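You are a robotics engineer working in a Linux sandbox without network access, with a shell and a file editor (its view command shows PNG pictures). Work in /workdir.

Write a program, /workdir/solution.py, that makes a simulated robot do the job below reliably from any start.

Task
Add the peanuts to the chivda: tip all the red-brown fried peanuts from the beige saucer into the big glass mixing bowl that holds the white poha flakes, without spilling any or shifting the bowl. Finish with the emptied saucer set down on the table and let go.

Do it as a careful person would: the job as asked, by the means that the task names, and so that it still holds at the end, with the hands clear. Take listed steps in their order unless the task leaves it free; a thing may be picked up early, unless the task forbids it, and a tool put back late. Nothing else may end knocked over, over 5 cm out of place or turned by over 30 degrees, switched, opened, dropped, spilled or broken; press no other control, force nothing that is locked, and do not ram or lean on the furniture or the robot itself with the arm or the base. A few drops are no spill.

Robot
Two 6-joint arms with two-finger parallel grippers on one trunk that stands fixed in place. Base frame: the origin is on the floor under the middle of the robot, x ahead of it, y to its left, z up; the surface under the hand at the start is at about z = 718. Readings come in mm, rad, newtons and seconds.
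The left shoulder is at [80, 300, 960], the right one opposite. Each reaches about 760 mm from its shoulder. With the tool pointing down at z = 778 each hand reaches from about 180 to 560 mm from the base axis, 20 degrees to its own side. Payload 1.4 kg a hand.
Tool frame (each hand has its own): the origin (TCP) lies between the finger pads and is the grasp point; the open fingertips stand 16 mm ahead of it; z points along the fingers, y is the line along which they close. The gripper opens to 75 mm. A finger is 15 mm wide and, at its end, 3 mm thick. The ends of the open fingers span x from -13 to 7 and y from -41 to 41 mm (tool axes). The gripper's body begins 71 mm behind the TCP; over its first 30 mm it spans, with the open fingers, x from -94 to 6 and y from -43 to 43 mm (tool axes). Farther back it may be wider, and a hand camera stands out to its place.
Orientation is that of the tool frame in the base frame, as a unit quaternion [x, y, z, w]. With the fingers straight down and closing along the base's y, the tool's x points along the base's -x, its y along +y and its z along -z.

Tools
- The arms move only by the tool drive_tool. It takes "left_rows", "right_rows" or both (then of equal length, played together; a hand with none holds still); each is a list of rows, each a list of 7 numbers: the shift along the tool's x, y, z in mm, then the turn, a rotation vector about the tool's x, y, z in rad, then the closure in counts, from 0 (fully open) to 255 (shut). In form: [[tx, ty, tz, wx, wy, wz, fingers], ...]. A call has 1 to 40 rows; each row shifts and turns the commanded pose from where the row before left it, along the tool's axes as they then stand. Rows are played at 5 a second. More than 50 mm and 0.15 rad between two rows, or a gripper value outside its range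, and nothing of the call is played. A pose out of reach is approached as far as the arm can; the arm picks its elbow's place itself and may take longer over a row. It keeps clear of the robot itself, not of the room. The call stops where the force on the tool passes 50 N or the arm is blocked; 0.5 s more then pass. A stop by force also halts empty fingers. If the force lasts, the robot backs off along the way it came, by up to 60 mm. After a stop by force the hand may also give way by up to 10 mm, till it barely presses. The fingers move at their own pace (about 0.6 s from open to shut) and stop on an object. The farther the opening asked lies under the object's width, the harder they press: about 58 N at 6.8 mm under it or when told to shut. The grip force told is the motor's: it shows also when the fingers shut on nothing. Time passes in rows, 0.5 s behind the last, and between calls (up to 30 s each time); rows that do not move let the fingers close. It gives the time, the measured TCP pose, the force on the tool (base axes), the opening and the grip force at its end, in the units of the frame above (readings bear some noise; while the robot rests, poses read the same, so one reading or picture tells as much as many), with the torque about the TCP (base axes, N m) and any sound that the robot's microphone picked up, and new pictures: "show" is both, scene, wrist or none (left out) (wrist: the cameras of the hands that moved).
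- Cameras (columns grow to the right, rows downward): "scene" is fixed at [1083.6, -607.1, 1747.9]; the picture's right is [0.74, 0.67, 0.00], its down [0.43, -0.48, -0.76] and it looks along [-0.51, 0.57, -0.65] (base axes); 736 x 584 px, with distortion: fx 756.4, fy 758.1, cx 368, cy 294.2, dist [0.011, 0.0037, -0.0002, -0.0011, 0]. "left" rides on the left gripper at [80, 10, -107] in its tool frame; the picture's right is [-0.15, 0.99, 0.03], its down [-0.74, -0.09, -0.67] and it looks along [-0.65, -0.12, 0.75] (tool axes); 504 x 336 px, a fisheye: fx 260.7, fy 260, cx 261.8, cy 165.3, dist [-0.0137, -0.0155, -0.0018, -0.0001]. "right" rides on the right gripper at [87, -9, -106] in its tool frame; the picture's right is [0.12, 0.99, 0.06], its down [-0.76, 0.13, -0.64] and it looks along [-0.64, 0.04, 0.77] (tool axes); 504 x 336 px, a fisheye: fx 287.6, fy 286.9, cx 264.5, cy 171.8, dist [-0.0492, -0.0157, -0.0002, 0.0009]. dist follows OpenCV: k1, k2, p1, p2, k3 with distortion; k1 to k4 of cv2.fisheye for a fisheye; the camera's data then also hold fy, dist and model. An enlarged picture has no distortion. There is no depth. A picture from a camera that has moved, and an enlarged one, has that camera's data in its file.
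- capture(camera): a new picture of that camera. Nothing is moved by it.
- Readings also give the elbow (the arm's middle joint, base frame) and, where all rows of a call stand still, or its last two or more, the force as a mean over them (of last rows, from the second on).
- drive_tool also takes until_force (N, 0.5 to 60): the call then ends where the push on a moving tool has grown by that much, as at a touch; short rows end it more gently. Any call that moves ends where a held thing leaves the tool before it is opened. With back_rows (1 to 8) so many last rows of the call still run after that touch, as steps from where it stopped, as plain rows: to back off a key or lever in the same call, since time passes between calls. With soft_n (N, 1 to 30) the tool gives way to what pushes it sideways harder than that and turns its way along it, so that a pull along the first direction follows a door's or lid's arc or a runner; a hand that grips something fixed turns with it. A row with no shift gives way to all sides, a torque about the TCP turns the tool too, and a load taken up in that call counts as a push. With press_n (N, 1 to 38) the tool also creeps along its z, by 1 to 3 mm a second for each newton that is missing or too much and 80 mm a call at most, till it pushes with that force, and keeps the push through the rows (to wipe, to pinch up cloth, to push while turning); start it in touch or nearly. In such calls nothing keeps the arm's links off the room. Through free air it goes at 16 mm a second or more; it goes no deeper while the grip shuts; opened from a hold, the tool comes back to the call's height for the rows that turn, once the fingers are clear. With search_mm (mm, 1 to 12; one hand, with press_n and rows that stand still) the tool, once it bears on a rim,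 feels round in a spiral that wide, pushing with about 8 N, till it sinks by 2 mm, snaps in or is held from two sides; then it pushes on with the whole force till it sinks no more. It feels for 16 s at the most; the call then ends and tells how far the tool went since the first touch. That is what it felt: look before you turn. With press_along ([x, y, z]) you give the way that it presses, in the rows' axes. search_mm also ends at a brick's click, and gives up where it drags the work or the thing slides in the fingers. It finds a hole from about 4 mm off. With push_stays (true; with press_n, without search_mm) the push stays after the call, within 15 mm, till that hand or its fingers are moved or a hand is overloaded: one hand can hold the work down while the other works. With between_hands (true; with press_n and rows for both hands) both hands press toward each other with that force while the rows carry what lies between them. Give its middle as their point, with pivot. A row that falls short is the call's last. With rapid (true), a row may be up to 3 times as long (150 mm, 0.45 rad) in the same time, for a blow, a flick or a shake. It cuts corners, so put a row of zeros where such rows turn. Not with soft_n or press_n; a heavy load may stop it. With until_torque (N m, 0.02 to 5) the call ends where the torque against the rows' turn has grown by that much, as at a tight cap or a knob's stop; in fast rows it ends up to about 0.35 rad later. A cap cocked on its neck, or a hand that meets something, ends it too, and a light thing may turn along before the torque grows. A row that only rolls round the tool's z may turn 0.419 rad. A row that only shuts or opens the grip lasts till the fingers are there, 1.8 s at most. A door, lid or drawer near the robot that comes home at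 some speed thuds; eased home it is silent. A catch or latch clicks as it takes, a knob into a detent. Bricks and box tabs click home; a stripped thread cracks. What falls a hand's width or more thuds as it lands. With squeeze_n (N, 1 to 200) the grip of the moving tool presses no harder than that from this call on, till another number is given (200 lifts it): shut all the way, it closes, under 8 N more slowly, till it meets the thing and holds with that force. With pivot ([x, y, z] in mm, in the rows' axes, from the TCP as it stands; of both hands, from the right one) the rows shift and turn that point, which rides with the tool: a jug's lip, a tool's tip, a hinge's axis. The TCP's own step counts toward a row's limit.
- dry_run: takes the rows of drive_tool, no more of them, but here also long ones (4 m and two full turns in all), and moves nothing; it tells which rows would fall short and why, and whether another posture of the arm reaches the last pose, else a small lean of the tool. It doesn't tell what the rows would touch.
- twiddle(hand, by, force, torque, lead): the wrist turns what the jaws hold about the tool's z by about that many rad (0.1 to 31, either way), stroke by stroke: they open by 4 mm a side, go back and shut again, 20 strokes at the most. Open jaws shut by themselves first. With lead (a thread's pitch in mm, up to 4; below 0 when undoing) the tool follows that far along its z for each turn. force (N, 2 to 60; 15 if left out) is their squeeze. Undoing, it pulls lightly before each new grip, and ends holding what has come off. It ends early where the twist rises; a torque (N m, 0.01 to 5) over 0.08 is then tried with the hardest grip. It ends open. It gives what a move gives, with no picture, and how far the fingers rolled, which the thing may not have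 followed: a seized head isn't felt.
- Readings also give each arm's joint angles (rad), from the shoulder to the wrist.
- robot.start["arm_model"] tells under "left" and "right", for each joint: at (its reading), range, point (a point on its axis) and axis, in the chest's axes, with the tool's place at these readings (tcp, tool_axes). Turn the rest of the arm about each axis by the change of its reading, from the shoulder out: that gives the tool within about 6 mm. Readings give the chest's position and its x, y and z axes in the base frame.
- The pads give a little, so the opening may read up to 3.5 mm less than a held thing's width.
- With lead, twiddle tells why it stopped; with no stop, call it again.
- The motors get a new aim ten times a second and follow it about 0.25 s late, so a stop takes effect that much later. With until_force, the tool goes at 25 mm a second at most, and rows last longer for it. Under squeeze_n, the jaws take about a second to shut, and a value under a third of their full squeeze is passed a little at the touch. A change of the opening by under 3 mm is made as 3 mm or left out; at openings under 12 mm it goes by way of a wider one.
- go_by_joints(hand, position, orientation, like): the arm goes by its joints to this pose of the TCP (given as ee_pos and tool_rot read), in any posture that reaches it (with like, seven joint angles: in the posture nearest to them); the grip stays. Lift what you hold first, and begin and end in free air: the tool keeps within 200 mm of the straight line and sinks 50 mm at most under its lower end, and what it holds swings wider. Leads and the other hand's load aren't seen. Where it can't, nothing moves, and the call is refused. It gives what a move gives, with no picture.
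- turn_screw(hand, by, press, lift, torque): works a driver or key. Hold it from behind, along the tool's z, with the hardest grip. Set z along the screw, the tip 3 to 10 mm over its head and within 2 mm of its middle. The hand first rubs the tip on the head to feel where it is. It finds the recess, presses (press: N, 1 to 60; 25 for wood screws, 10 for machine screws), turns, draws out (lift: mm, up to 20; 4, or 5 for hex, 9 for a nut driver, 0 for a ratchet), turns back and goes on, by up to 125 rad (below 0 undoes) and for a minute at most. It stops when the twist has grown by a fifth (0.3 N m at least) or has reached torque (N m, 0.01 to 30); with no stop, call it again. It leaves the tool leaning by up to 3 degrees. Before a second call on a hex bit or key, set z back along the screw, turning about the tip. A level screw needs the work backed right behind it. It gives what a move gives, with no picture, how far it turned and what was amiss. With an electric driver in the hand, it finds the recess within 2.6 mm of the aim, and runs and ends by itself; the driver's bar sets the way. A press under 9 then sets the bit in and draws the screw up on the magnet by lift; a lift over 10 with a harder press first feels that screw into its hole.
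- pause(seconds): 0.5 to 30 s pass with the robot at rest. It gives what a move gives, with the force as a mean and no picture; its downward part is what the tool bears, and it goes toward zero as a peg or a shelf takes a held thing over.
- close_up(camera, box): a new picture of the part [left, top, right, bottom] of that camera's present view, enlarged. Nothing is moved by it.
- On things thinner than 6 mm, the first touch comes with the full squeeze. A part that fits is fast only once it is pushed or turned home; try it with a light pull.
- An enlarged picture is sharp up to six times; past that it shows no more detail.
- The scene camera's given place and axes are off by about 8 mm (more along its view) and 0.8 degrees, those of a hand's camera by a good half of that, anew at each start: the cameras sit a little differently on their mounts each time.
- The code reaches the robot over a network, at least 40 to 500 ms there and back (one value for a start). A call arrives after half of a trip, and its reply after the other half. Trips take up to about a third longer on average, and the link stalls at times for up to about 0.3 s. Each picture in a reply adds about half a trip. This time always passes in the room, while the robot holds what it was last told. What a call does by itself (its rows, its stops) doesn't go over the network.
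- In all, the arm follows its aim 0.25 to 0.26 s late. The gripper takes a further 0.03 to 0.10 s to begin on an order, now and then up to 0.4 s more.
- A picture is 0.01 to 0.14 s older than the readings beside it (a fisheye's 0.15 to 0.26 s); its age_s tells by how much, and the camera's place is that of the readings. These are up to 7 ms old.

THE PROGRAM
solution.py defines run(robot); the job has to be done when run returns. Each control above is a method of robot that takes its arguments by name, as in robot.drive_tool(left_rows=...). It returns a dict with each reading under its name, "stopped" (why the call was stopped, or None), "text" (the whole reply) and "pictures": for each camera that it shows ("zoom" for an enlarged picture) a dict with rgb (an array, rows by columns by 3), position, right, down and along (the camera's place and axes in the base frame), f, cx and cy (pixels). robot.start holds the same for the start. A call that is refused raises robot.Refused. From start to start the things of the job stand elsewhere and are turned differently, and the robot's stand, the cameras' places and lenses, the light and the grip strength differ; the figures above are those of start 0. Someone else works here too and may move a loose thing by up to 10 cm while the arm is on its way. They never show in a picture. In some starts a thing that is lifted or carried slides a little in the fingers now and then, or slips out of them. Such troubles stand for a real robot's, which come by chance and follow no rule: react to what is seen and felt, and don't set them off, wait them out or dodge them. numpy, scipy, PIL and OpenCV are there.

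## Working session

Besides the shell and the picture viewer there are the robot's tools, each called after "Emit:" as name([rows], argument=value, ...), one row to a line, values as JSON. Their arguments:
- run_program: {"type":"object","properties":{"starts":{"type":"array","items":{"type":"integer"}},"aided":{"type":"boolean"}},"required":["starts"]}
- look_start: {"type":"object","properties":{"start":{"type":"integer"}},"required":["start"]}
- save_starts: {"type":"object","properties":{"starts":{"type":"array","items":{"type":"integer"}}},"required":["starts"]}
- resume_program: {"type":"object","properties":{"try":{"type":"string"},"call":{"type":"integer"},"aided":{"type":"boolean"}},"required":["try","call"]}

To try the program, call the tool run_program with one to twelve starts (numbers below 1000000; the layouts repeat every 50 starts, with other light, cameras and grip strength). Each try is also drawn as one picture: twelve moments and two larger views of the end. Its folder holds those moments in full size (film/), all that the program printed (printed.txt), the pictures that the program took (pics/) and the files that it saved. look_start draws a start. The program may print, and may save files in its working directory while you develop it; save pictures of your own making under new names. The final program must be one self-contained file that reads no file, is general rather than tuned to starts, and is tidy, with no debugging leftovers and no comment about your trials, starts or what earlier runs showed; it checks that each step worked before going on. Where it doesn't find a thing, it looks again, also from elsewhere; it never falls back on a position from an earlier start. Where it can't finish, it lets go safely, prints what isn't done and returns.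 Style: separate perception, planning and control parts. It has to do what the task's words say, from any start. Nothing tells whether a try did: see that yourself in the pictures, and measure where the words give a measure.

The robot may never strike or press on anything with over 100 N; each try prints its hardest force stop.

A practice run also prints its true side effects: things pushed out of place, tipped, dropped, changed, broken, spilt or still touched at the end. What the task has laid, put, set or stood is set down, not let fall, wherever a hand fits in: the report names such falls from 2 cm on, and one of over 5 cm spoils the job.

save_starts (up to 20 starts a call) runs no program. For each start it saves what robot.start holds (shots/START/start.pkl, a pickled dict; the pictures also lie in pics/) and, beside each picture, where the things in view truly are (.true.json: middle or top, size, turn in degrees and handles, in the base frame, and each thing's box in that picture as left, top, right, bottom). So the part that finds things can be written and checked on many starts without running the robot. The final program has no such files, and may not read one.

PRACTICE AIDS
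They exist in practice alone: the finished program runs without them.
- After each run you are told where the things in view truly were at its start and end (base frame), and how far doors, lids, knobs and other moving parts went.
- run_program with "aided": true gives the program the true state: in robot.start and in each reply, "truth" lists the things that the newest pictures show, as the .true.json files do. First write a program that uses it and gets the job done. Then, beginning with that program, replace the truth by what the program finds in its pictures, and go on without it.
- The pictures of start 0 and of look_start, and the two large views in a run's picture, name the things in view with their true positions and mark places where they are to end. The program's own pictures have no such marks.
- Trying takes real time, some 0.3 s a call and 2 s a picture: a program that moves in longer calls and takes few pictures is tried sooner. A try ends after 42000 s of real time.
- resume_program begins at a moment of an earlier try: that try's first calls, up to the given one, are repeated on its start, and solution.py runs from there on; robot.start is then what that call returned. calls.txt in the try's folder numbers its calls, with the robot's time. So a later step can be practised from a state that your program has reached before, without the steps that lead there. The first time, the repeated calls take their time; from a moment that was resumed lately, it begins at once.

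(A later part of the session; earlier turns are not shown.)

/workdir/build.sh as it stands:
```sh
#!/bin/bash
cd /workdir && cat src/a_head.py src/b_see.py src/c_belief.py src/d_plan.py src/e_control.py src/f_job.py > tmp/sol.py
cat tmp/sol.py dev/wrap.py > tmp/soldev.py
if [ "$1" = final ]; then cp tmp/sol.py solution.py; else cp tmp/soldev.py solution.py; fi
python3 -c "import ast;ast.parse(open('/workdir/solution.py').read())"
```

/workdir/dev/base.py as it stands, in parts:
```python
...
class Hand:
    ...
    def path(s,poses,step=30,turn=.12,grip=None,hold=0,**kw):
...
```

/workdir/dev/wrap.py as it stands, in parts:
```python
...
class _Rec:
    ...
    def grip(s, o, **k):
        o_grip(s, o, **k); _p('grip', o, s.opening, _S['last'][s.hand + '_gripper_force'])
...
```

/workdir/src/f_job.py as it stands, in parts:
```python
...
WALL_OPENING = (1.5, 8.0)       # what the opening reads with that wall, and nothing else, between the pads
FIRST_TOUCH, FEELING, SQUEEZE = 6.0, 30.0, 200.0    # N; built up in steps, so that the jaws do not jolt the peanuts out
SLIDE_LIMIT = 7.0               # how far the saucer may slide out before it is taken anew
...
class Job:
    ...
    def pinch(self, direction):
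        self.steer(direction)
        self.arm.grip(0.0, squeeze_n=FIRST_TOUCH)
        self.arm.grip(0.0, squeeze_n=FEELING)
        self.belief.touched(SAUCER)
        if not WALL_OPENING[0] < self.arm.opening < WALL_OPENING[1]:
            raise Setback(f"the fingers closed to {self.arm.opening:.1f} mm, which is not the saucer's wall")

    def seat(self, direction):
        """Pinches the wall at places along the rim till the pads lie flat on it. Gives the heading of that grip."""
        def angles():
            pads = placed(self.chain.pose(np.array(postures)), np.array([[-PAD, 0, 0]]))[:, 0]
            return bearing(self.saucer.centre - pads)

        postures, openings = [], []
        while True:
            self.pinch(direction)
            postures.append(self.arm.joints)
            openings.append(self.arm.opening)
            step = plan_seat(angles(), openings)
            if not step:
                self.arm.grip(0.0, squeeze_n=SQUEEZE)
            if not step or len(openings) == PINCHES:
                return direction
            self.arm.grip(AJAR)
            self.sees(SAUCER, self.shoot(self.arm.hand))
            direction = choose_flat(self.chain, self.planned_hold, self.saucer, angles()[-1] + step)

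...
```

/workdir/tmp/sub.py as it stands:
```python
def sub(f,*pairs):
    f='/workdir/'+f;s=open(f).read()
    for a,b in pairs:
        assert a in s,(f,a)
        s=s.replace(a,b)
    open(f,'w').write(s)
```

```bash
cd /workdir && cp -r src src_066 && cat tmp/sub.py && cat dev/wrap.py && cat tmp/s2.py && python3 - <<'E'
import sys; sys.path.insert(0,'tmp')
from sub import sub
sub('src/f_job.py',
('FIRST_TOUCH, FEELING, SQUEEZE = 6.0, 30.0, 200.0    # N; built up in steps, so that the jaws do not jolt the peanuts out','FIRST_TOUCH, SQUEEZE = 6.0, 32.0    # N; a harder or more sudden squeeze jolts the peanuts out'),
('squeeze_n=FEELING','squeeze_n=SQUEEZE'),
('''            if not step:
                self.arm.grip(0.0, squeeze_n=SQUEEZE)
''',''))
E
./build.sh
```

```text
def sub(f,*pairs):
    f='/workdir/'+f;s=open(f).read()
    for a,b in pairs:
        assert a in s,(f,a)
        s=s.replace(a,b)
    open(f,'w').write(s)


# ---------------- development wrapper ----------------
import pickle, traceback, time as _time
np.set_printoptions(suppress=True, precision=1, linewidth=220)
_SA, _BO = 'saucer of fried peanuts', 'glass mixing bowl'
_S = dict(truth={}, t=0, n=0)
class _Rec:
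    def __init__(s, robot):
        s._r, s.start, s.Refused, s.log = robot, robot.start, robot.Refused, []
        s._note('start', {}, robot.start)
    def _note(s, name, kw, r):
        d = dict(r)
        d['pictures'] = {c: {k: v for k, v in p.items() if k != 'rgb'} for c, p in (r.get('pictures') or {}).items()}
        s.log.append((name, kw, d)); _S['n'] = len(s.log) - 1
        for t in r.get('truth') or []: _S['truth'][t['name']] = t
        if 't' in r: _S['t'] = r['t']; _S['last'] = d
    def __getattr__(s, name):
        def call(**kw):
            r = getattr(s._r, name)(**kw); s._note(name, kw, r); return r
        return call
def _p(*a): print(f"[{_S['n']:3d} {_S['t']:5.1f}]", *a)
def _tr(name):
    t = _S['truth'].get(name)
    return None if t is None else (np.array([*t['centre'][:2], t['foot_top_z'][1]], float), t.get('tilt', 0), np.array(t['centre'], float))
def _patch():
    o_move, o_sees, o_hold, o_grip, o_abs, o_th, o_pa = Job.move, Job.sees, Job.check_hold, Arm.grip, Belief.fused, trace_rim, peanut_area
    def move(s, path, pace, **how):
        o_move(s, path, pace, **how); a = s.arm
        _p('move', a.hand[0], 'err', a.chain.pose(a.joints)[0] - a.chain.pose(path[-1])[0], 'dq', (a.joints - path[-1]) / DEG, 'q', (a.joints / DEG).round(), 'W %.2f' % a.model[-1], 'f', _S['last'][a.hand + '_contact_force'], 'op', a.opening)
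    F = []
    def fused(s, kind, shot, g, drift):
        r = o_abs(s, kind, shot, g, drift); F.append('(%.2f %.2f d%d s%.1f)' % (g.share, g.clarity, drift, r[0])); return r
    def sees(s, kind, shot):
        F.clear(); T.clear(); ok = o_sees(s, kind, shot); t = _tr(_SA if kind == SAUCER else _BO); c = s.belief.circle(kind)
        _p('sees', kind, shot.camera, ok, c.centre, 'r %.1f' % c.radius, '' if t is None else c.centre - t[0], ' '.join(F[:4]) or T[:1]); return ok
    T = []
    def trace(*a):
        g = o_th(*a); T.append('%.2f/%.2f' % (g.share, g.clarity)); return g
    def check_hold(s, *a):
        r = o_hold(s, *a); u = usual_hold(s.side, s.saucer.radius); t = _tr(_SA); c, R = s.held
        tcp = ([-PAD, 0, 0] - s.hold.centre) @ s.hold.rot; tcp[0] = -norm(tcp[:2])
        _p('hold', 'bite', np.array([(tcp[0] + s.saucer.radius) * .71 - tcp[2] * .71, (tcp[0] + s.saucer.radius) * .71 + tcp[2] * .71]), 'cx %.1f' % s.hold.centre[0], 'rot', rotvec_of(s.hold.rot @ u.rot.T) / DEG, 'op', s.arm.opening, 'tilt %.1f' % (np.arccos(R[2, 2]) / DEG),
           '' if t is None else f'true {t[1]} err {c - .19 * s.saucer.radius * R[:, 2] - t[2]}', lipinfo(s, t, R)); return r
    def lipinfo(s, t, R):
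        b = _tr(_BO)
        if t is None or b is None or not s.tipping: return ''
        r = s.saucer.radius; n = R[:, 2]; c = t[2] + .19 * r * n; d = unit(n * [1, 1, 0]); down = unit(-UP + n * n[2])
        bowl = Circle(b[0] - 3 * UP, UP, s.bowl.radius); lip = c + r * down - bowl.centre
        balls = placed(s.tool, HAND_BALLS[:, :3]) + c - s.held[0]
        return 'lip %s gap %.0f hand %.0f' % (np.array([lip @ d, lip @ np.cross(UP, d), lip[2]]).round(), bowl_gap(placed((c, R), saucer_shell(r, 48)), bowl).min(), (bowl_gap(balls, bowl) - HAND_BALLS[:, 3]).min())
    def grip(s, o, **k):
        o_grip(s, o, **k); _p('grip', o, s.opening, _S['last'][s.hand + '_gripper_force'])
    o_seat = plan_seat
    def ps(a, o):
        r = o_seat(a, o); t = _S['truth'].get(_SA)
        _p('seat', o[-1], 'step %.1f' % (r / DEG), 'off %.1f' % ((a[-1] / DEG - t['yaw']) % 22.5 - 11.25) if t else ''); return r
    globals()['plan_seat'] = ps
    def pa(*a):
        r = o_pa(*a); _p('peanut area', r); return r
    Job.move, Job.sees, Job.check_hold, Arm.grip, Belief.fused = move, sees, check_hold, grip, fused
    globals()['trace_rim'] = trace; globals()['peanut_area'] = pa
    for name in ('survey', 'prepare', 'approach', 'line_up', 'level', 'put_back', 'let_go', 'check_result'):
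        def mk(o, name):
            def f(s, *a):
                _p('==', name, s.arm.hand, s.side, 'zero', s.belief.x[s.belief.at[s.arm.hand, 'zero']] / DEG, 'cam', s.belief.x[s.belief.at[s.arm.hand, 'camera']][:3], 'F', s.arm.model[:6] / DEG * 10); return o(s, *a)
            return f
        if hasattr(Job, name): setattr(Job, name, mk(getattr(Job, name), name))
_patch()
_run = run
def run(robot):
    _S.update(truth={}, t=0, n=0)
    rec = _Rec(robot)
    try: _run(rec)
    except Exception: print(traceback.format_exc())
    if not (type(robot).__name__ == 'Replay'): pickle.dump(rec.log, open('log.pkl', 'wb'))
    print(' ' * 3000 * (not (type(robot).__name__ == 'Replay')) + 'end', _S['t'])
import sys,re,glob
for d in sys.argv[1:]:
  for f in sorted(glob.glob(f'/workdir/runs/{d}*/printed.txt')):
    t=open(f).read();L=t.split('\n');num=lambda s:[float(x) for x in s.split()]
    H=[l for l in L if '] hold ' in l]
    P=[(num(m[1]),float(m[2]),float(m[3]),float(re.search(r'tilt (\S+)',l)[1])) for l in H for m in [re.search(r'lip \[(.*?)\] gap (\S+) hand (\S+)',l)] if m]
    Q=[p[0] for p in P if p[3]>50]
    print('*',f.split('/')[-2][9:],*[a[0]+b for a,b in re.findall(r'== approach (\w+) (-?1)',t)],t.split()[-1],[l[9:100] for l in L if re.search('Setback|Error|Not done|Stopp',l)] or '','' if 'Done' in t else 'NOT DONE','A',*[x[:3] for x in re.findall(r'peanut area (\S+)',t)],'seat',*re.findall(r'\] seat (\S+)',t),'| b',*['%.0f'%num(re.search(r'bite \[(.*?)\]',l)[1])[0] for l in H], '| gap %d %d lip %s'%(min(p[1] for p in P),min(p[2] for p in P),max(Q,key=lambda q:q[0]**2+q[1]**2)) if Q else '')
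```

Emit:
run_program(starts=[235,237,101,31,16,302,303,305,307,309,312,314])

```text
start 235: the program ran to its end; ended at 143 s after 58 calls; force stops 0; side effects: none; picture: runs/070_start235/film.png
truly, at the start (base frame, mm): saucer of fried peanuts middle [408.0, -58.0, 709.0], turned -144.0 degrees; glass mixing bowl middle [728.0, 13.0, 757.0], turned -65.0 degrees; spoon middle [548.0, -374.0, 704.0], turned -1.0 degrees; steel snack bowl middle [561.0, 422.0, 715.0], turned -68.0 degrees; saucer of chana dal middle [613.0, 287.0, 706.0], turned -91.0 degrees; flowered plate middle [642.0, -227.0, 707.0], turned -66.0 degrees; teaspoon middle [596.0, -436.0, 703.0], turned -16.0 degrees; kitchen scale tare button middle [596.0, 546.0, 713.0], slid to -0.0 (shut 0.0, open 2.0); napkin middle [577.0, -571.0, 697.0], its own corners [[491.0, -471.0, 696.0], [490.0, -477.0, 697.0], [497.0, -475.0, 698.0], [500.0, -473.0, 700.0]], 26% lying open; steel snack bowl middle [752.0, 415.0, 715.0], turned -123.0 degrees; artificial spider plant middle [791.0, -180.0, 788.0], turned -94.0 degrees; salt cup middle [742.0, -469.0, 706.0], turned -74.0 degrees; sugar cup middle [781.0, -383.0, 708.0], turned -108.0 degrees; turmeric cup middle [710.0, -559.0, 706.0], turned -41.0 degrees; chilli cup middle [805.0, -304.0, 706.0], turned -83.0 degrees; kitchen scale middle [676.0, 595.0, 704.0], turned -91.0 degrees
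truly, at the end (base frame, mm): saucer of fried peanuts middle [404.0, -52.0, 709.0], turned -144.0 degrees; glass mixing bowl middle [728.0, 13.0, 757.0], turned -65.0 degrees
truly, parts that move: kitchen scale tare button slides from 0 (shut) to 2 (open) mm: -0 at the start, -0 to -0 on the way, -0 at the end
                                                                                                                                                                                                                                                                                                                                                                                                                                                                                                                                                                                                                                                                                                                                                                                                                                                                                                                                                                                                                                                                                                                                                                                                                                                                                                                                                                                                                                                                                                                                                                                                                                                                                                                                                                                                                                                                                                                                                                                                                                                                                                                                                                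                                                                                                                                                                                                                                                                                                                                                                                                                          end 143.3

start 237: the program ran to its end; ended at 132 s after 58 calls; force stops 0; side effects: none; picture: runs/070_start237/film.png
truly, at the start (base frame, mm): saucer of fried peanuts middle [405.0, -47.0, 736.0], turned 157.0 degrees; glass mixing bowl middle [715.0, 158.0, 786.0], turned -110.0 degrees; spoon middle [616.0, -249.0, 730.0], turned 15.0 degrees; teaspoon middle [637.0, -304.0, 729.0], turned -2.0 degrees; napkin middle [647.0, -442.0, 724.0], its own corners [[548.0, -349.0, 723.0], [548.0, -355.0, 724.0], [555.0, -353.0, 725.0], [558.0, -350.0, 726.0]], 26% lying open; saucer of chana dal middle [659.0, 473.0, 733.0], turned -70.0 degrees; steel snack bowl middle [540.0, 585.0, 742.0], turned -99.0 degrees; round wooden board middle [713.0, 177.0, 734.0], turned -88.0 degrees; flowered plate middle [677.0, -83.0, 734.0], turned -60.0 degrees; openwork place mat middle [733.0, 180.0, 723.0], turned -88.0 degrees; salt cup middle [803.0, -292.0, 733.0], turned -46.0 degrees; kitchen scale tare button middle [528.0, 695.0, 740.0], slid to -0.0 (shut 0.0, open 2.0); artificial fir tree middle [823.0, 331.0, 799.0], turned -88.0 degrees; steel snack bowl middle [685.0, 606.0, 742.0], turned -88.0 degrees; chilli cup middle [794.0, -167.0, 733.0], turned -96.0 degrees
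truly, at the end (base frame, mm): saucer of fried peanuts middle [374.0, 51.0, 736.0], turned 62.0 degrees; glass mixing bowl middle [715.0, 158.0, 786.0], turned -110.0 degrees
truly, parts that move: kitchen scale tare button slides from 0 (shut) to 2 (open) mm: -0 at the start, -0 to -0 on the way, -0 at the end
                                                                                                                                                                                                                                                                                                                                                                                                                                                                                                                                                                                                                                                                                                                                                                                                                                                                                                                                                                                                                                                                                                                                                                                                                                                                                                                                                                                                                                                                                                                                                                                                                                                                                                                                                                                                                                                                                                                                                                                                                                                                                                                                                                 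                                                                                                                                                                                                                                                                                                                                                                                                                         end 131.6

start 101: the program ran to its end; ended at 193 s after 103 calls; force stops 0; side effects: none; picture: runs/070_start101/film.png
truly, at the start (base frame, mm): saucer of fried peanuts middle [370.0, -30.0, 815.0], turned -177.0 degrees; glass mixing bowl middle [700.0, 130.0, 871.0], turned -63.0 degrees; spoon middle [562.0, -281.0, 810.0], turned 3.0 degrees; saucer of chana dal middle [533.0, 453.0, 812.0], turned -58.0 degrees; teaspoon middle [604.0, -369.0, 807.0], turned -24.0 degrees; flowered plate middle [658.0, -121.0, 813.0], turned -59.0 degrees; round wooden board middle [690.0, 170.0, 814.0], turned -87.0 degrees; napkin middle [635.0, -520.0, 802.0], its own corners [[522.0, -419.0, 801.0], [523.0, -426.0, 802.0], [530.0, -424.0, 803.0], [534.0, -420.0, 805.0]], 26% lying open; steel snack bowl middle [498.0, 620.0, 822.0], turned -122.0 degrees; openwork place mat middle [712.0, 174.0, 801.0], turned -87.0 degrees; salt cup middle [784.0, -353.0, 812.0], turned -142.0 degrees; chilli cup middle [783.0, -207.0, 812.0], turned -102.0 degrees; artificial fir tree middle [808.0, 344.0, 886.0], turned -87.0 degrees; steel snack bowl middle [629.0, 636.0, 822.0], turned -124.0 degrees
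truly, at the end (base frame, mm): saucer of fried peanuts middle [369.0, -21.0, 815.0], turned -177.0 degrees; glass mixing bowl middle [700.0, 130.0, 871.0], turned -63.0 degrees; saucer of chana dal middle [533.0, 453.0, 812.0], turned -58.0 degrees; spoon middle [562.0, -281.0, 810.0], turned 3.0 degrees; teaspoon middle [604.0, -369.0, 807.0], turned -24.0 degrees; napkin middle [635.0, -520.0, 802.0], its own corners [[522.0, -419.0, 801.0], [523.0, -426.0, 802.0], [530.0, -424.0, 803.0], [534.0, -420.0, 805.0]], 26% lying open
                                                                                                                                                                                                                                                                                                                                                                                                                                                                                                                                                                                                                                                                                                                                                                                                                                                                                                                                                                                                                                                                                                                                                                                                                                                                                                                                                                                                                                                                                                                                                                                                                                                                                                                                                                                                                                                                                                                                   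                                                                                                                                                                                                                                                                                                                                                                                                                                                                                                                                                                                                                                                       end 193.1

start 31: the program ran to its end; ended at 146 s after 64 calls; force stops 0; side effects: none; picture: runs/070_start31/film.png
truly, at the start (base frame, mm): saucer of fried peanuts middle [312.0, -212.0, 743.0], turned -62.0 degrees; glass mixing bowl middle [665.0, 36.0, 793.0], turned -87.0 degrees; saucer of chana dal middle [519.0, 388.0, 740.0], turned -60.0 degrees; spoon middle [537.0, -347.0, 737.0], turned 16.0 degrees; teaspoon middle [553.0, -407.0, 736.0], turned -3.0 degrees; flowered plate middle [597.0, -184.0, 740.0], turned -61.0 degrees; steel snack bowl middle [517.0, 534.0, 749.0], turned -63.0 degrees; napkin middle [560.0, -545.0, 731.0], its own corners [[462.0, -450.0, 730.0], [461.0, -456.0, 731.0], [469.0, -454.0, 732.0], [472.0, -451.0, 733.0]], 26% lying open; salt cup middle [678.0, -398.0, 740.0], turned -52.0 degrees; steel snack bowl middle [648.0, 483.0, 749.0], turned -69.0 degrees; round wooden board middle [638.0, 78.0, 741.0], turned -89.0 degrees; chilli cup middle [722.0, -253.0, 740.0], turned -47.0 degrees; kitchen scale tare button middle [465.0, 637.0, 747.0], slid to -0.0 (shut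 0.0, open 2.0); artificial fir tree middle [753.0, 232.0, 811.0], turned -89.0 degrees; openwork place mat middle [659.0, 81.0, 730.0], turned -89.0 degrees; artificial spider plant middle [746.0, -121.0, 824.0], turned -89.0 degrees
truly, at the end (base frame, mm): saucer of fried peanuts middle [312.0, -215.0, 743.0], turned -57.0 degrees; glass mixing bowl middle [665.0, 36.0, 793.0], turned -87.0 degrees; saucer of chana dal middle [519.0, 388.0, 740.0], turned -60.0 degrees
truly, parts that move: kitchen scale tare button slides from 0 (shut) to 2 (open) mm: -0 at the start, -0 to -0 on the way, -0 at the end
                                                                                                                                                                                                                                                                                                                                                                                                                                                                                                                                                                                                                                                                                                                                                                                                                                                                                                                                                                                                                                                                                                                                                                                                                                                                                                                                                                                                                                                                                                                                                                                                                                                                                                                                                                                                                                             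                                                                                                                                                                                                                                                                                                                                                                                                                                                                                                                                                                                                                                                                                                                                             end 146.1

start 16: the program ran to its end; ended at 130 s after 57 calls; force stops 0; side effects: none; picture: runs/070_start16/film.png
truly, at the start (base frame, mm): saucer of fried peanuts middle [351.0, -96.0, 741.0], turned -146.0 degrees; glass mixing bowl middle [623.0, 42.0, 791.0], turned 127.0 degrees; saucer of chana dal middle [518.0, 339.0, 738.0], turned -105.0 degrees; spoon middle [516.0, -341.0, 736.0], turned -18.0 degrees; teaspoon middle [488.0, -399.0, 734.0], turned -25.0 degrees; flowered plate middle [572.0, -211.0, 739.0], turned -65.0 degrees; steel snack bowl middle [489.0, 475.0, 747.0], turned -136.0 degrees; salt cup middle [639.0, -412.0, 738.0], turned -91.0 degrees; steel snack bowl middle [638.0, 455.0, 747.0], turned -104.0 degrees; napkin middle [510.0, -564.0, 729.0], its own corners [[420.0, -463.0, 728.0], [420.0, -469.0, 729.0], [427.0, -467.0, 730.0], [430.0, -465.0, 732.0]], 26% lying open; kitchen scale tare button middle [487.0, 594.0, 746.0], slid to -0.0 (shut 0.0, open 2.0); chilli cup middle [708.0, -279.0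, 738.0], turned -94.0 degrees; artificial spider plant middle [723.0, -160.0, 819.0], turned -93.0 degrees; round wooden board middle [631.0, 44.0, 739.0], turned -93.0 degrees; artificial fir tree middle [754.0, 187.0, 809.0], turned -93.0 degrees; openwork place mat middle [651.0, 45.0, 728.0], turned -93.0 degrees
truly, at the end (base frame, mm): saucer of fried peanuts middle [351.0, -100.0, 741.0], turned -139.0 degrees; glass mixing bowl middle [623.0, 42.0, 791.0], turned 127.0 degrees; steel snack bowl middle [489.0, 475.0, 747.0], turned -136.0 degrees; kitchen scale tare button middle [487.0, 594.0, 746.0], slid to -0.0 (shut 0.0, open 2.0); teaspoon middle [488.0, -399.0, 734.0], turned -25.0 degrees; saucer of chana dal middle [518.0, 339.0, 738.0], turned -105.0 degrees; spoon middle [516.0, -341.0, 736.0], turned -18.0 degrees
truly, parts that move: kitchen scale tare button slides from 0 (shut) to 2 (open) mm: -0 at the start, -0 to -0 on the way, -0 at the end
                                                                                                                                                                                                                                                                                                                                                                                                                                                                                                                                                                                                                                                                                                                                                                                                                                                                                                                                                                                                                                                                                                                                                                                                                                                                                                                                                                                                                                                            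                                                                                                                                                                                                                                                                                                                                                                                                                                                                                                                                                                                                                                                                                                                                                                                                                                                                                                                                                                                                                                                                                                                              end 130.1

start 302: the program ran to its end; ended at 262 s after 125 calls; force stops 0; side effects: none; picture: runs/070_start302/film.png
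truly, at the start (base frame, mm): saucer of fried peanuts middle [357.0, -258.0, 785.0], turned -173.0 degrees; glass mixing bowl middle [724.0, 80.0, 837.0], turned 111.0 degrees; spoon middle [553.0, -328.0, 780.0], turned -27.0 degrees; saucer of chana dal middle [612.0, 375.0, 782.0], turned -55.0 degrees; teaspoon middle [576.0, -427.0, 779.0], turned 7.0 degrees; flowered plate middle [639.0, -190.0, 783.0], turned -66.0 degrees; steel snack bowl middle [581.0, 526.0, 792.0], turned -146.0 degrees; napkin middle [574.0, -552.0, 773.0], its own corners [[482.0, -448.0, 772.0], [482.0, -454.0, 773.0], [489.0, -452.0, 774.0], [492.0, -450.0, 776.0]], 26% lying open; salt cup middle [706.0, -424.0, 783.0], turned -54.0 degrees; steel snack bowl middle [713.0, 478.0, 792.0], turned -51.0 degrees; kitchen scale tare button middle [552.0, 644.0, 790.0], slid to -0.0 (shut 0.0, open 2.0); round wooden board middle [701.0, 71.0, 784.0], turned -94.0 degrees; chilli cup middle [799.0, -333.0, 783.0], turned -76.0 degrees; openwork place mat middle [722.0, 73.0, 772.0], turned -94.0 degrees; artificial spider plant middle [794.0, -138.0, 868.0], turned -94.0 degrees; artificial fir tree middle [828.0, 218.0, 856.0], turned -94.0 degrees
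truly, at the end (base frame, mm): saucer of fried peanuts middle [387.0, -257.0, 785.0], turned -173.0 degrees; glass mixing bowl middle [724.0, 80.0, 837.0], turned 111.0 degrees; saucer of chana dal middle [612.0, 375.0, 782.0], turned -55.0 degrees
truly, parts that move: kitchen scale tare button slides from 0 (shut) to 2 (open) mm: -0 at the start, -0 to -0 on the way, -0 at the end
                                                                                                                                                                                                                                                                                                                                                                                                                                                                                                                                                                                                                                                                                                                                                                                                                                                                                                                                                                                                                                                                                                                                                                                                                                                                                                                                                                                                                                                                                                                                                                                                                                                                                                                                                                                                                                                                                                                                                                                                                                                                                       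                                                                                                                                                                                                                                                                                                                                                                                                                                                                                                   end 261.5

start 303: the program ran to its end; ended at 170 s after 73 calls; force stops 0; side effects: none; picture: runs/070_start303/film.png
truly, at the start (base frame, mm): saucer of fried peanuts middle [419.0, -180.0, 741.0], turned -52.0 degrees; glass mixing bowl middle [709.0, 58.0, 791.0], turned -4.0 degrees; saucer of chana dal middle [552.0, 365.0, 738.0], turned -127.0 degrees; spoon middle [577.0, -325.0, 735.0], turned -14.0 degrees; teaspoon middle [573.0, -386.0, 734.0], turned -19.0 degrees; steel snack bowl middle [543.0, 511.0, 747.0], turned -124.0 degrees; flowered plate middle [665.0, -170.0, 739.0], turned -60.0 degrees; salt cup middle [712.0, -322.0, 738.0], turned -86.0 degrees; napkin middle [633.0, -531.0, 729.0], its own corners [[534.0, -437.0, 728.0], [534.0, -443.0, 729.0], [541.0, -441.0, 730.0], [544.0, -438.0, 731.0]], 26% lying open; kitchen scale tare button middle [519.0, 641.0, 745.0], slid to -0.0 (shut 0.0, open 2.0); steel snack bowl middle [693.0, 515.0, 747.0], turned -113.0 degrees; round wooden board middle [702.0, 93.0, 739.0], turned -88.0 degrees; openwork place mat middle [723.0, 96.0, 728.0], turned -88.0 degrees; turmeric cup middle [761.0, -477.0, 738.0], turned -101.0 degrees; chilli cup middle [811.0, -318.0, 738.0], turned -106.0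 degrees; artificial fir tree middle [815.0, 248.0, 807.0], turned -88.0 degrees
truly, at the end (base frame, mm): saucer of fried peanuts middle [415.0, -181.0, 741.0], turned -53.0 degrees; glass mixing bowl middle [709.0, 58.0, 791.0], turned -4.0 degrees; saucer of chana dal middle [552.0, 365.0, 738.0], turned -127.0 degrees
truly, parts that move: kitchen scale tare button slides from 0 (shut) to 2 (open) mm: -0 at the start, -0 to -0 on the way, -0 at the end
                                                                                                                                                                                                                                                                                                                                                                                                                                                                                                                                                                                                                                                                                                                                                                                                                                                                                                                                                                                                                                                                                                                                                                                                                                                                                                                                                                                                                                                                                                                                                                                                                                                                                                                                                                                                                                                                                                                                                                                                       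                                                                                                                                                                                                                                                                                                                                                                                                                                                                                                                                                                                   end 169.3

start 305: the program ran to its end; ended at 145 s after 69 calls; force stops 0; side effects: none; picture: runs/070_start305/film.png
truly, at the start (base frame, mm): saucer of fried peanuts middle [378.0, -117.0, 712.0], turned -140.0 degrees; glass mixing bowl middle [720.0, 155.0, 760.0], turned -89.0 degrees; steel snack bowl middle [499.0, 523.0, 718.0], turned -100.0 degrees; teaspoon middle [613.0, -339.0, 705.0], turned 2.0 degrees; saucer of chana dal middle [609.0, 439.0, 709.0], turned -56.0 degrees; spoon middle [638.0, -241.0, 707.0], turned -29.0 degrees; napkin middle [688.0, -454.0, 700.0], its own corners [[584.0, -372.0, 699.0], [585.0, -378.0, 700.0], [591.0, -375.0, 701.0], [594.0, -372.0, 702.0]], 26% lying open; round wooden board middle [701.0, 154.0, 710.0], turned -83.0 degrees; steel snack bowl middle [618.0, 573.0, 718.0], turned -79.0 degrees; flowered plate middle [688.0, -103.0, 709.0], turned -55.0 degrees; openwork place mat middle [721.0, 159.0, 699.0], turned -83.0 degrees; kitchen scale tare button middle [496.0, 652.0, 716.0], slid to -0.0 (shut 0.0, open 2.0); artificial fir tree middle [796.0, 313.0, 775.0], turned -83.0 degrees; salt cup middle [787.0, -314.0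, 709.0], turned -123.0 degrees
truly, at the end (base frame, mm): saucer of fried peanuts middle [379.0, -104.0, 712.0], turned -136.0 degrees; glass mixing bowl middle [720.0, 155.0, 760.0], turned -89.0 degrees
truly, parts that move: kitchen scale tare button slides from 0 (shut) to 2 (open) mm: -0 at the start, -0 to -0 on the way, -0 at the end
                                                                                                                                                                                                                                                                                                                                                                                                                                                                                                                                                                                                                                                                                                                                                                                                                                                                                                                                                                                                                                                                                                                                                                                                                                                                                                                                                                                                                                                                                                                                                                                                                                                                                                                                                                                                                                                                                                                                                                                                                                                                                                                              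                                                                                                                                                                                                                                                                                                                                                                                                                                                            end 144.5

start 307: the program ran to its end; ended at 142 s after 56 calls; force stops 0; side effects: none; picture: runs/070_start307/film.png
truly, at the start (base frame, mm): saucer of fried peanuts middle [334.0, 61.0, 749.0], turned 11.0 degrees; glass mixing bowl middle [645.0, 145.0, 800.0], turned -6.0 degrees; teaspoon middle [525.0, -341.0, 742.0], turned 5.0 degrees; saucer of chana dal middle [520.0, 419.0, 746.0], turned -107.0 degrees; spoon middle [575.0, -267.0, 744.0], turned -5.0 degrees; napkin middle [570.0, -486.0, 737.0], its own corners [[471.0, -391.0, 736.0], [471.0, -397.0, 737.0], [478.0, -395.0, 738.0], [481.0, -392.0, 739.0]], 26% lying open; steel snack bowl middle [447.0, 559.0, 756.0], turned -148.0 degrees; flowered plate middle [604.0, -123.0, 747.0], turned -61.0 degrees; salt cup middle [680.0, -337.0, 746.0], turned -90.0 degrees; round wooden board middle [644.0, 140.0, 748.0], turned -89.0 degrees; openwork place mat middle [665.0, 143.0, 736.0], turned -89.0 degrees; steel snack bowl middle [597.0, 564.0, 756.0], turned -69.0 degrees; artificial fir tree middle [758.0, 295.0, 814.0], turned -89.0 degrees; chilli cup middle [777.0, -192.0, 746.0], turned -108.0 degrees; kitchen scale tare button middle [429.0, 694.0, 754.0], slid to -0.0 (shut 0.0, open 2.0); turmeric cup middle [798.0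, -388.0, 746.0], turned -54.0 degrees
truly, at the end (base frame, mm): saucer of fried peanuts middle [333.0, 60.0, 749.0], turned 10.0 degrees; glass mixing bowl middle [645.0, 145.0, 800.0], turned -6.0 degrees; steel snack bowl middle [447.0, 559.0, 756.0], turned -148.0 degrees; saucer of chana dal middle [520.0, 419.0, 746.0], turned -107.0 degrees; teaspoon middle [525.0, -341.0, 742.0], turned 5.0 degrees; spoon middle [575.0, -267.0, 744.0], turned -5.0 degrees
truly, parts that move: kitchen scale tare button slides from 0 (shut) to 2 (open) mm: -0 at the start, -0 to -0 on the way, -0 at the end
                                                                                                                                                                                                                                                                                                                                                                                                                                                                                                                                                                                                                                                                                                                                                                                                                                                                                                                                                                                                                                                                                                                                                                                                                                                                                                                                                                                                                                                                                                                                                                                                                                                                                                                                                                                                                                                       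                                                                                                                                                                                                                                                                                                                                                                                                                                                                                                                                                                                                                                                                                                                                   end 141.9

start 309: the program ran to its end; ended at 145 s after 68 calls; force stops 0; side effects: none; picture: runs/070_start309/film.png
truly, at the start (base frame, mm): saucer of fried peanuts middle [384.0, -10.0, 810.0], turned 167.0 degrees; glass mixing bowl middle [808.0, 204.0, 865.0], turned 45.0 degrees; teaspoon middle [600.0, -273.0, 803.0], turned -26.0 degrees; spoon middle [610.0, -178.0, 805.0], turned -49.0 degrees; napkin middle [626.0, -443.0, 798.0], its own corners [[533.0, -329.0, 796.0], [532.0, -335.0, 798.0], [540.0, -334.0, 799.0], [544.0, -331.0, 800.0]], 26% lying open; salt cup middle [746.0, -290.0, 807.0], turned -110.0 degrees; saucer of chana dal middle [705.0, 527.0, 807.0], turned -105.0 degrees; flowered plate middle [711.0, -62.0, 808.0], turned -68.0 degrees; round wooden board middle [788.0, 212.0, 809.0], turned -96.0 degrees; openwork place mat middle [810.0, 212.0, 797.0], turned -96.0 degrees; turmeric cup middle [833.0, -351.0, 807.0], turned -106.0 degrees
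truly, at the end (base frame, mm): saucer of fried peanuts middle [380.0, -3.0, 810.0], turned 167.0 degrees; glass mixing bowl middle [808.0, 204.0, 865.0], turned 45.0 degrees; teaspoon middle [600.0, -273.0, 803.0], turned -26.0 degrees; napkin middle [626.0, -443.0, 798.0], its own corners [[533.0, -329.0, 796.0], [532.0, -335.0, 798.0], [540.0, -334.0, 799.0], [544.0, -331.0, 800.0]], 26% lying open; spoon middle [610.0, -178.0, 805.0], turned -49.0 degrees
                                                                                                                                                                                                                                                                                                                                                                                                                                                                                                                                                                                                                                                                                                                                                                                                                                                                                                                                                                                                                                                                                                                                                                                                                                                                                                                                                                                                                                                                                                                                                                                                                                                                                                                                                                                                                                                                                                                                                                                                            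                                                                                                                                                                                                                                                                                                                                                                                                                                                                                                                                                                              end 144.9

start 312: the program ran to its end; ended at 167 s after 95 calls; force stops 0; side effects: none; picture: runs/070_start312/film.png
truly, at the start (base frame, mm): saucer of fried peanuts middle [339.0, -152.0, 752.0], turned 51.0 degrees; glass mixing bowl middle [677.0, 6.0, 803.0], turned 119.0 degrees; spoon middle [525.0, -358.0, 747.0], turned -18.0 degrees; steel snack bowl middle [527.0, 455.0, 758.0], turned -152.0 degrees; flowered plate middle [595.0, -216.0, 750.0], turned -68.0 degrees; teaspoon middle [543.0, -442.0, 745.0], turned 3.0 degrees; saucer of chana dal middle [655.0, 338.0, 749.0], turned -132.0 degrees; napkin middle [517.0, -571.0, 740.0], its own corners [[430.0, -465.0, 739.0], [429.0, -471.0, 740.0], [436.0, -470.0, 741.0], [440.0, -467.0, 742.0]], 26% lying open; salt cup middle [700.0, -439.0, 749.0], turned -108.0 degrees; kitchen scale tare button middle [571.0, 589.0, 757.0], slid to -0.0 (shut 0.0, open 2.0); artificial spider plant middle [751.0, -171.0, 833.0], turned -96.0 degrees; steel snack bowl middle [713.0, 467.0, 758.0], turned -92.0 degrees; turmeric cup middle [691.0, -530.0, 749.0], turned -116.0 degrees; round wooden board middle [667.0, 40.0, 750.0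], turned -96.0 degrees; chilli cup middle [781.0, -295.0, 749.0], turned -115.0 degrees; openwork place mat middle [688.0, 40.0, 739.0], turned -96.0 degrees
truly, at the end (base frame, mm): saucer of fried peanuts middle [335.0, -143.0, 752.0], turned 49.0 degrees; glass mixing bowl middle [677.0, 6.0, 803.0], turned 119.0 degrees; steel snack bowl middle [527.0, 455.0, 758.0], turned -152.0 degrees; napkin middle [517.0, -571.0, 740.0], its own corners [[430.0, -465.0, 739.0], [429.0, -471.0, 740.0], [436.0, -470.0, 741.0], [440.0, -467.0, 742.0]], 26% lying open
truly, parts that move: kitchen scale tare button slides from 0 (shut) to 2 (open) mm: -0 at the start, -0 to -0 on the way, -0 at the end
                                                                                                                                                                                                                                                                                                                                                                                                                                                                                                                                                                                                                                                                                                                                                                                                                                                                                                                                                                                                                                                                                                                                                                                                                                                                                                                                                                                                                                                                                                                                                                                                                                                                                                                                                     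                                                                                                                                                                                                                                                                                                                                                                                                                                                                                                                                                                                                                                                                                                                                                                                                                                     end 167.0

start 314: the program ran to its end; ended at 165 s after 90 calls; force stops 0; side effects: none; picture: runs/070_start314/film.png
truly, at the start (base frame, mm): saucer of fried peanuts middle [302.0, -230.0, 803.0], turned -165.0 degrees; glass mixing bowl middle [714.0, 61.0, 858.0], turned -73.0 degrees; spoon middle [529.0, -337.0, 797.0], turned 0.0 degrees; saucer of chana dal middle [556.0, 406.0, 800.0], turned -35.0 degrees; teaspoon middle [586.0, -423.0, 795.0], turned -14.0 degrees; flowered plate middle [624.0, -183.0, 801.0], turned -65.0 degrees; steel snack bowl middle [540.0, 554.0, 810.0], turned -92.0 degrees; napkin middle [557.0, -571.0, 790.0], its own corners [[458.0, -460.0, 789.0], [457.0, -467.0, 790.0], [465.0, -465.0, 791.0], [469.0, -463.0, 793.0]], 26% lying open; salt cup middle [714.0, -363.0, 800.0], turned -86.0 degrees; round wooden board middle [688.0, 97.0, 801.0], turned -93.0 degrees; openwork place mat middle [710.0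, 98.0, 789.0], turned -93.0 degrees; turmeric cup middle [737.0, -474.0, 800.0], turned -130.0 degrees; chilli cup middle [795.0, -272.0, 800.0], turned -99.0 degrees; artificial spider plant middle [790.0, -127.0, 894.0], turned -93.0 degrees; kitchen scale tare button middle [557.0, 686.0, 808.0], slid to -0.0 (shut 0.0, open 2.0); artificial fir tree middle [823.0, 254.0, 875.0], turned -93.0 degrees
truly, at the end (base frame, mm): saucer of fried peanuts middle [304.0, -227.0, 803.0], turned -165.0 degrees; glass mixing bowl middle [714.0, 61.0, 858.0], turned -73.0 degrees
truly, parts that move: kitchen scale tare button slides from 0 (shut) to 2 (open) mm: -0 at the start, -0 to -0 on the way, -0 at the end
                                                                                                                                                                                                                                                                                                                                                                                                                                                                                                                                                                                                                                                                                                                                                                                                                                                                                                                                                                                                                                                                                                                                                                                                                                                                                                                                                                                                                                                                                                                                                                                                                                                                                                                                       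                                                                                                                                                                                                                                                                                                                                                                                                                                                                                                                                                                                                                                                                                                                                                                                                                                                   end 165.1
```

```bash
cd /workdir && python3 tmp/s2.py 070; grep -v "move " runs/070_start237/printed.txt | cut -c1-200 | tail -32
```

```text
* 101 l-1 l-1 193.1 ['the left arm was stopped: stopped in row 10 (left hand): the held thing left the tool; the ']  A 0.0 0.0 seat 5.5 4.8 4.0 4.8 4.0 | b 0 0 0 0 -2 -2 1 0 0 -0 -4 -2 -2 -5 -6 
* 16 r1 130.1   A 0.0 0.0 seat 4.1 | b 1 1 -5 -5 -5 -5 -5 -6 -6 -6 -6 -7 -13 
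* 235 l-1 143.3   A 0.0 0.0 seat 4.0 | b 0 0 -6 -5 -5 -5 -6 -6 -6 -6 -6 -4 -8 
* 237 l-1 131.6 ['the left arm was stopped: stopped in row 23 (left hand): the held thing left the tool; the ']  A 0.0 0.0 seat 3.9 | b -3 -3 -7 -7 -7 -7 -8 -8 -9 -9 -9 -11 
* 302 l-1 l-1 261.5 ['the left arm was stopped: stopped in row 14 (left hand): the held thing left the tool; the ']  A 0.0 0.0 seat 4.9 5.0 3.8 4.8 5.2 4.0 | b 0 0 -1 0 -2 -5 -5 -5 -5 -5 -5 -5 -4 -5 -11 
* 303 r1 169.3   A 0.0 0.0 seat 5.2 5.0 3.8 | b -6 -6 -6 -8 -8 -8 -11 -8 -6 -7 -7 -7 -7 
* 305 l-1 144.5   A 0.0 0.0 seat 5.2 4.9 4.1 | b -4 -4 -4 -4 -4 -4 -4 -4 -4 -4 -4 -6 -6 
* 307 r1 141.9   A 0.0 0.0 seat 3.8 | b -1 -1 -4 -3 0 0 0 0 0 -1 -1 -4 -4 
* 309 l-1 144.9   A 0.0 0.0 seat 5.4 4.2 | b -3 -3 -3 -4 -4 -4 -4 -4 -4 -4 -4 -3 -3 
* 31 r1 146.1   A 0.0 0.0 seat 5.0 4.0 | b 0 0 -6 -6 -6 -6 -8 -8 -8 -8 -8 -8 -12 
* 312 l-1 167.0   A 0.0 0.0 seat 4.4 5.1 4.1 4.2 4.2 | b -4 -4 -5 -6 -6 -6 -6 -6 -6 -6 -6 -6 -9 
* 314 l-1 165.1   A 0.0 0.0 seat 5.3 4.9 5.6 4.2 | b 0 1 -4 -2 -2 -2 -2 -2 -2 -2 -2 -3 -3 
[ 22  38.1] hold bite [-3.4  0.9] cx -4.8 rot [ 2.2 -0.4  0.4] op 3.9 tilt 2.1  
[ 25  43.8] hold bite [-3.4  0.9] cx -4.8 rot [ 2.2 -0.4  0.4] op 3.9 tilt 2.4  
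[ 25  43.8] == line_up left -1 zero [ 0.2 -0.1  0.7 -2.2 -0.2 -2.3] cam [-5.1  0.2 -0.7] F [-0.1  0.1  0.2 -3.8 -1.5 -1.6]
[ 27  52.1] hold bite [-6.6  1.3] cx -4.7 rot [ 1.9 -0.4  0.4] op 3.7 tilt 0.4  
[ 27  52.1] sees bowl left True [719.3 155.9 826.1] r 81.2  (0.28 0.97 d0 s1.7) (0.28 0.97 d60 s1.0)
[ 29  55.5] hold bite [-6.6  1.3] cx -4.7 rot [ 1.9 -0.4  0.4] op 3.7 tilt 19.9  
[ 29  55.5] sees bowl left False [719.3 155.9 826.1] r 81.2  ['0.22/0.84']
[ 30  55.5] sees bowl scene True [719.5 155.1 826.6] r 81.1  (0.70 1.00 d0 s1.6) (0.70 1.00 d60 s0.5)
[ 32  59.4] hold bite [-6.7  1.2] cx -4.7 rot [ 1.9 -0.4  0.4] op 3.5 tilt 40.1  
[ 32  59.4] sees bowl left False [719.5 155.1 826.6] r 81.1  ['0.24/0.81']
[ 33  59.4] sees bowl scene True [719.6 154.9 826.6] r 81.1  (0.72 1.00 d0 s0.6) (0.72 1.00 d60 s0.4)
[ 35  62.0] hold bite [-6.7  1.2] cx -4.7 rot [ 1.9 -0.4  0.4] op 3.7 tilt 40.0  
[ 37  68.0] hold bite [-8.4  0.8] cx -5.7 rot [ 2.6 -0.9  0.9] op 3.7 tilt 60.5  
[ 39  73.2] hold bite [-8.4  0.8] cx -5.7 rot [ 2.6 -0.9  0.9] op 3.7 tilt 75.2  
[ 41  78.4] hold bite [-9.  1.] cx -3.3 rot [ 2.8  1.2 -1.1] op 3.5 tilt 87.5  
[ 43  83.8] hold bite [-9.  1.] cx -3.3 rot [ 2.8  1.2 -1.1] op 3.5 tilt 104.9  
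[ 45  88.5] hold bite [-9.  1.] cx -3.3 rot [ 2.8  1.2 -1.1] op 3.5 tilt 120.7  
[ 47  95.9] == level left -1 zero [-0.2 -0.1  0.8 -2.3 -0.3 -2.5] cam [-5.1  0.1 -0.7] F [ 0.   5.4  4.7 -6.   2.4  1.5]
[ 50 105.5] hold bite [-11.    1.5] cx -3.4 rot [ 2.4  0.8 -0.8] op 3.5 tilt 0.7  
[ 50 105.5] peanut area 0.0
[ 50 105.5] == put_back left -1 zero [-0.2 -0.1  0.8 -2.3 -0.3 -2.5] cam [-5.1  0.1 -0.7] F [-0.1  5.7  5.2 -4.6  1.3 -0.2]
[ 50 105.5] == level left -1 zero [-0.2 -0.1  0.8 -2.3 -0.3 -2.5] cam [-5.1  0.1 -0.7] F [-0.1  5.7  5.2 -4.6  1.3 -0.2]
Setback: the left arm was stopped: stopped in row 23 (left hand): the held thing left the tool; the commanded pose is now the measured one
[ 51 111.9] == let_go left -1 zero [-0.2 -0.1  0.8 -2.3 -0.3 -2.5] cam [-5.1  0.1 -0.7] F [-0.1  5.7  5.2 -4.6  1.3 -0.2]
[ 52 113.3] grip 15.0 15.0 0.1
[ 55 120.9] grip 75.0 74.8 0.1
[ 55 120.9] == check_result left -1 zero [-0.2 -0.1  0.8 -2.3 -0.3 -2.5] cam [-5.1  0.1 -0.7] F [ 0.2 -0.7 -2.7  3.5 -2.1  0.7]
[ 57 125.8] sees saucer left True [375.3  49.6 744.6] r 67.4  (0.53 1.00 d0 s4811.0) (0.53 1.00 d60 s3.1)
[ 57 125.8] peanut area 0.0
Done: the saucer was tipped out over the bowl and stands empty on the table.
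The saucer slipped out of the fingers on the way; peanuts may have been spilt.
                                                                                                                                                                                                        
```

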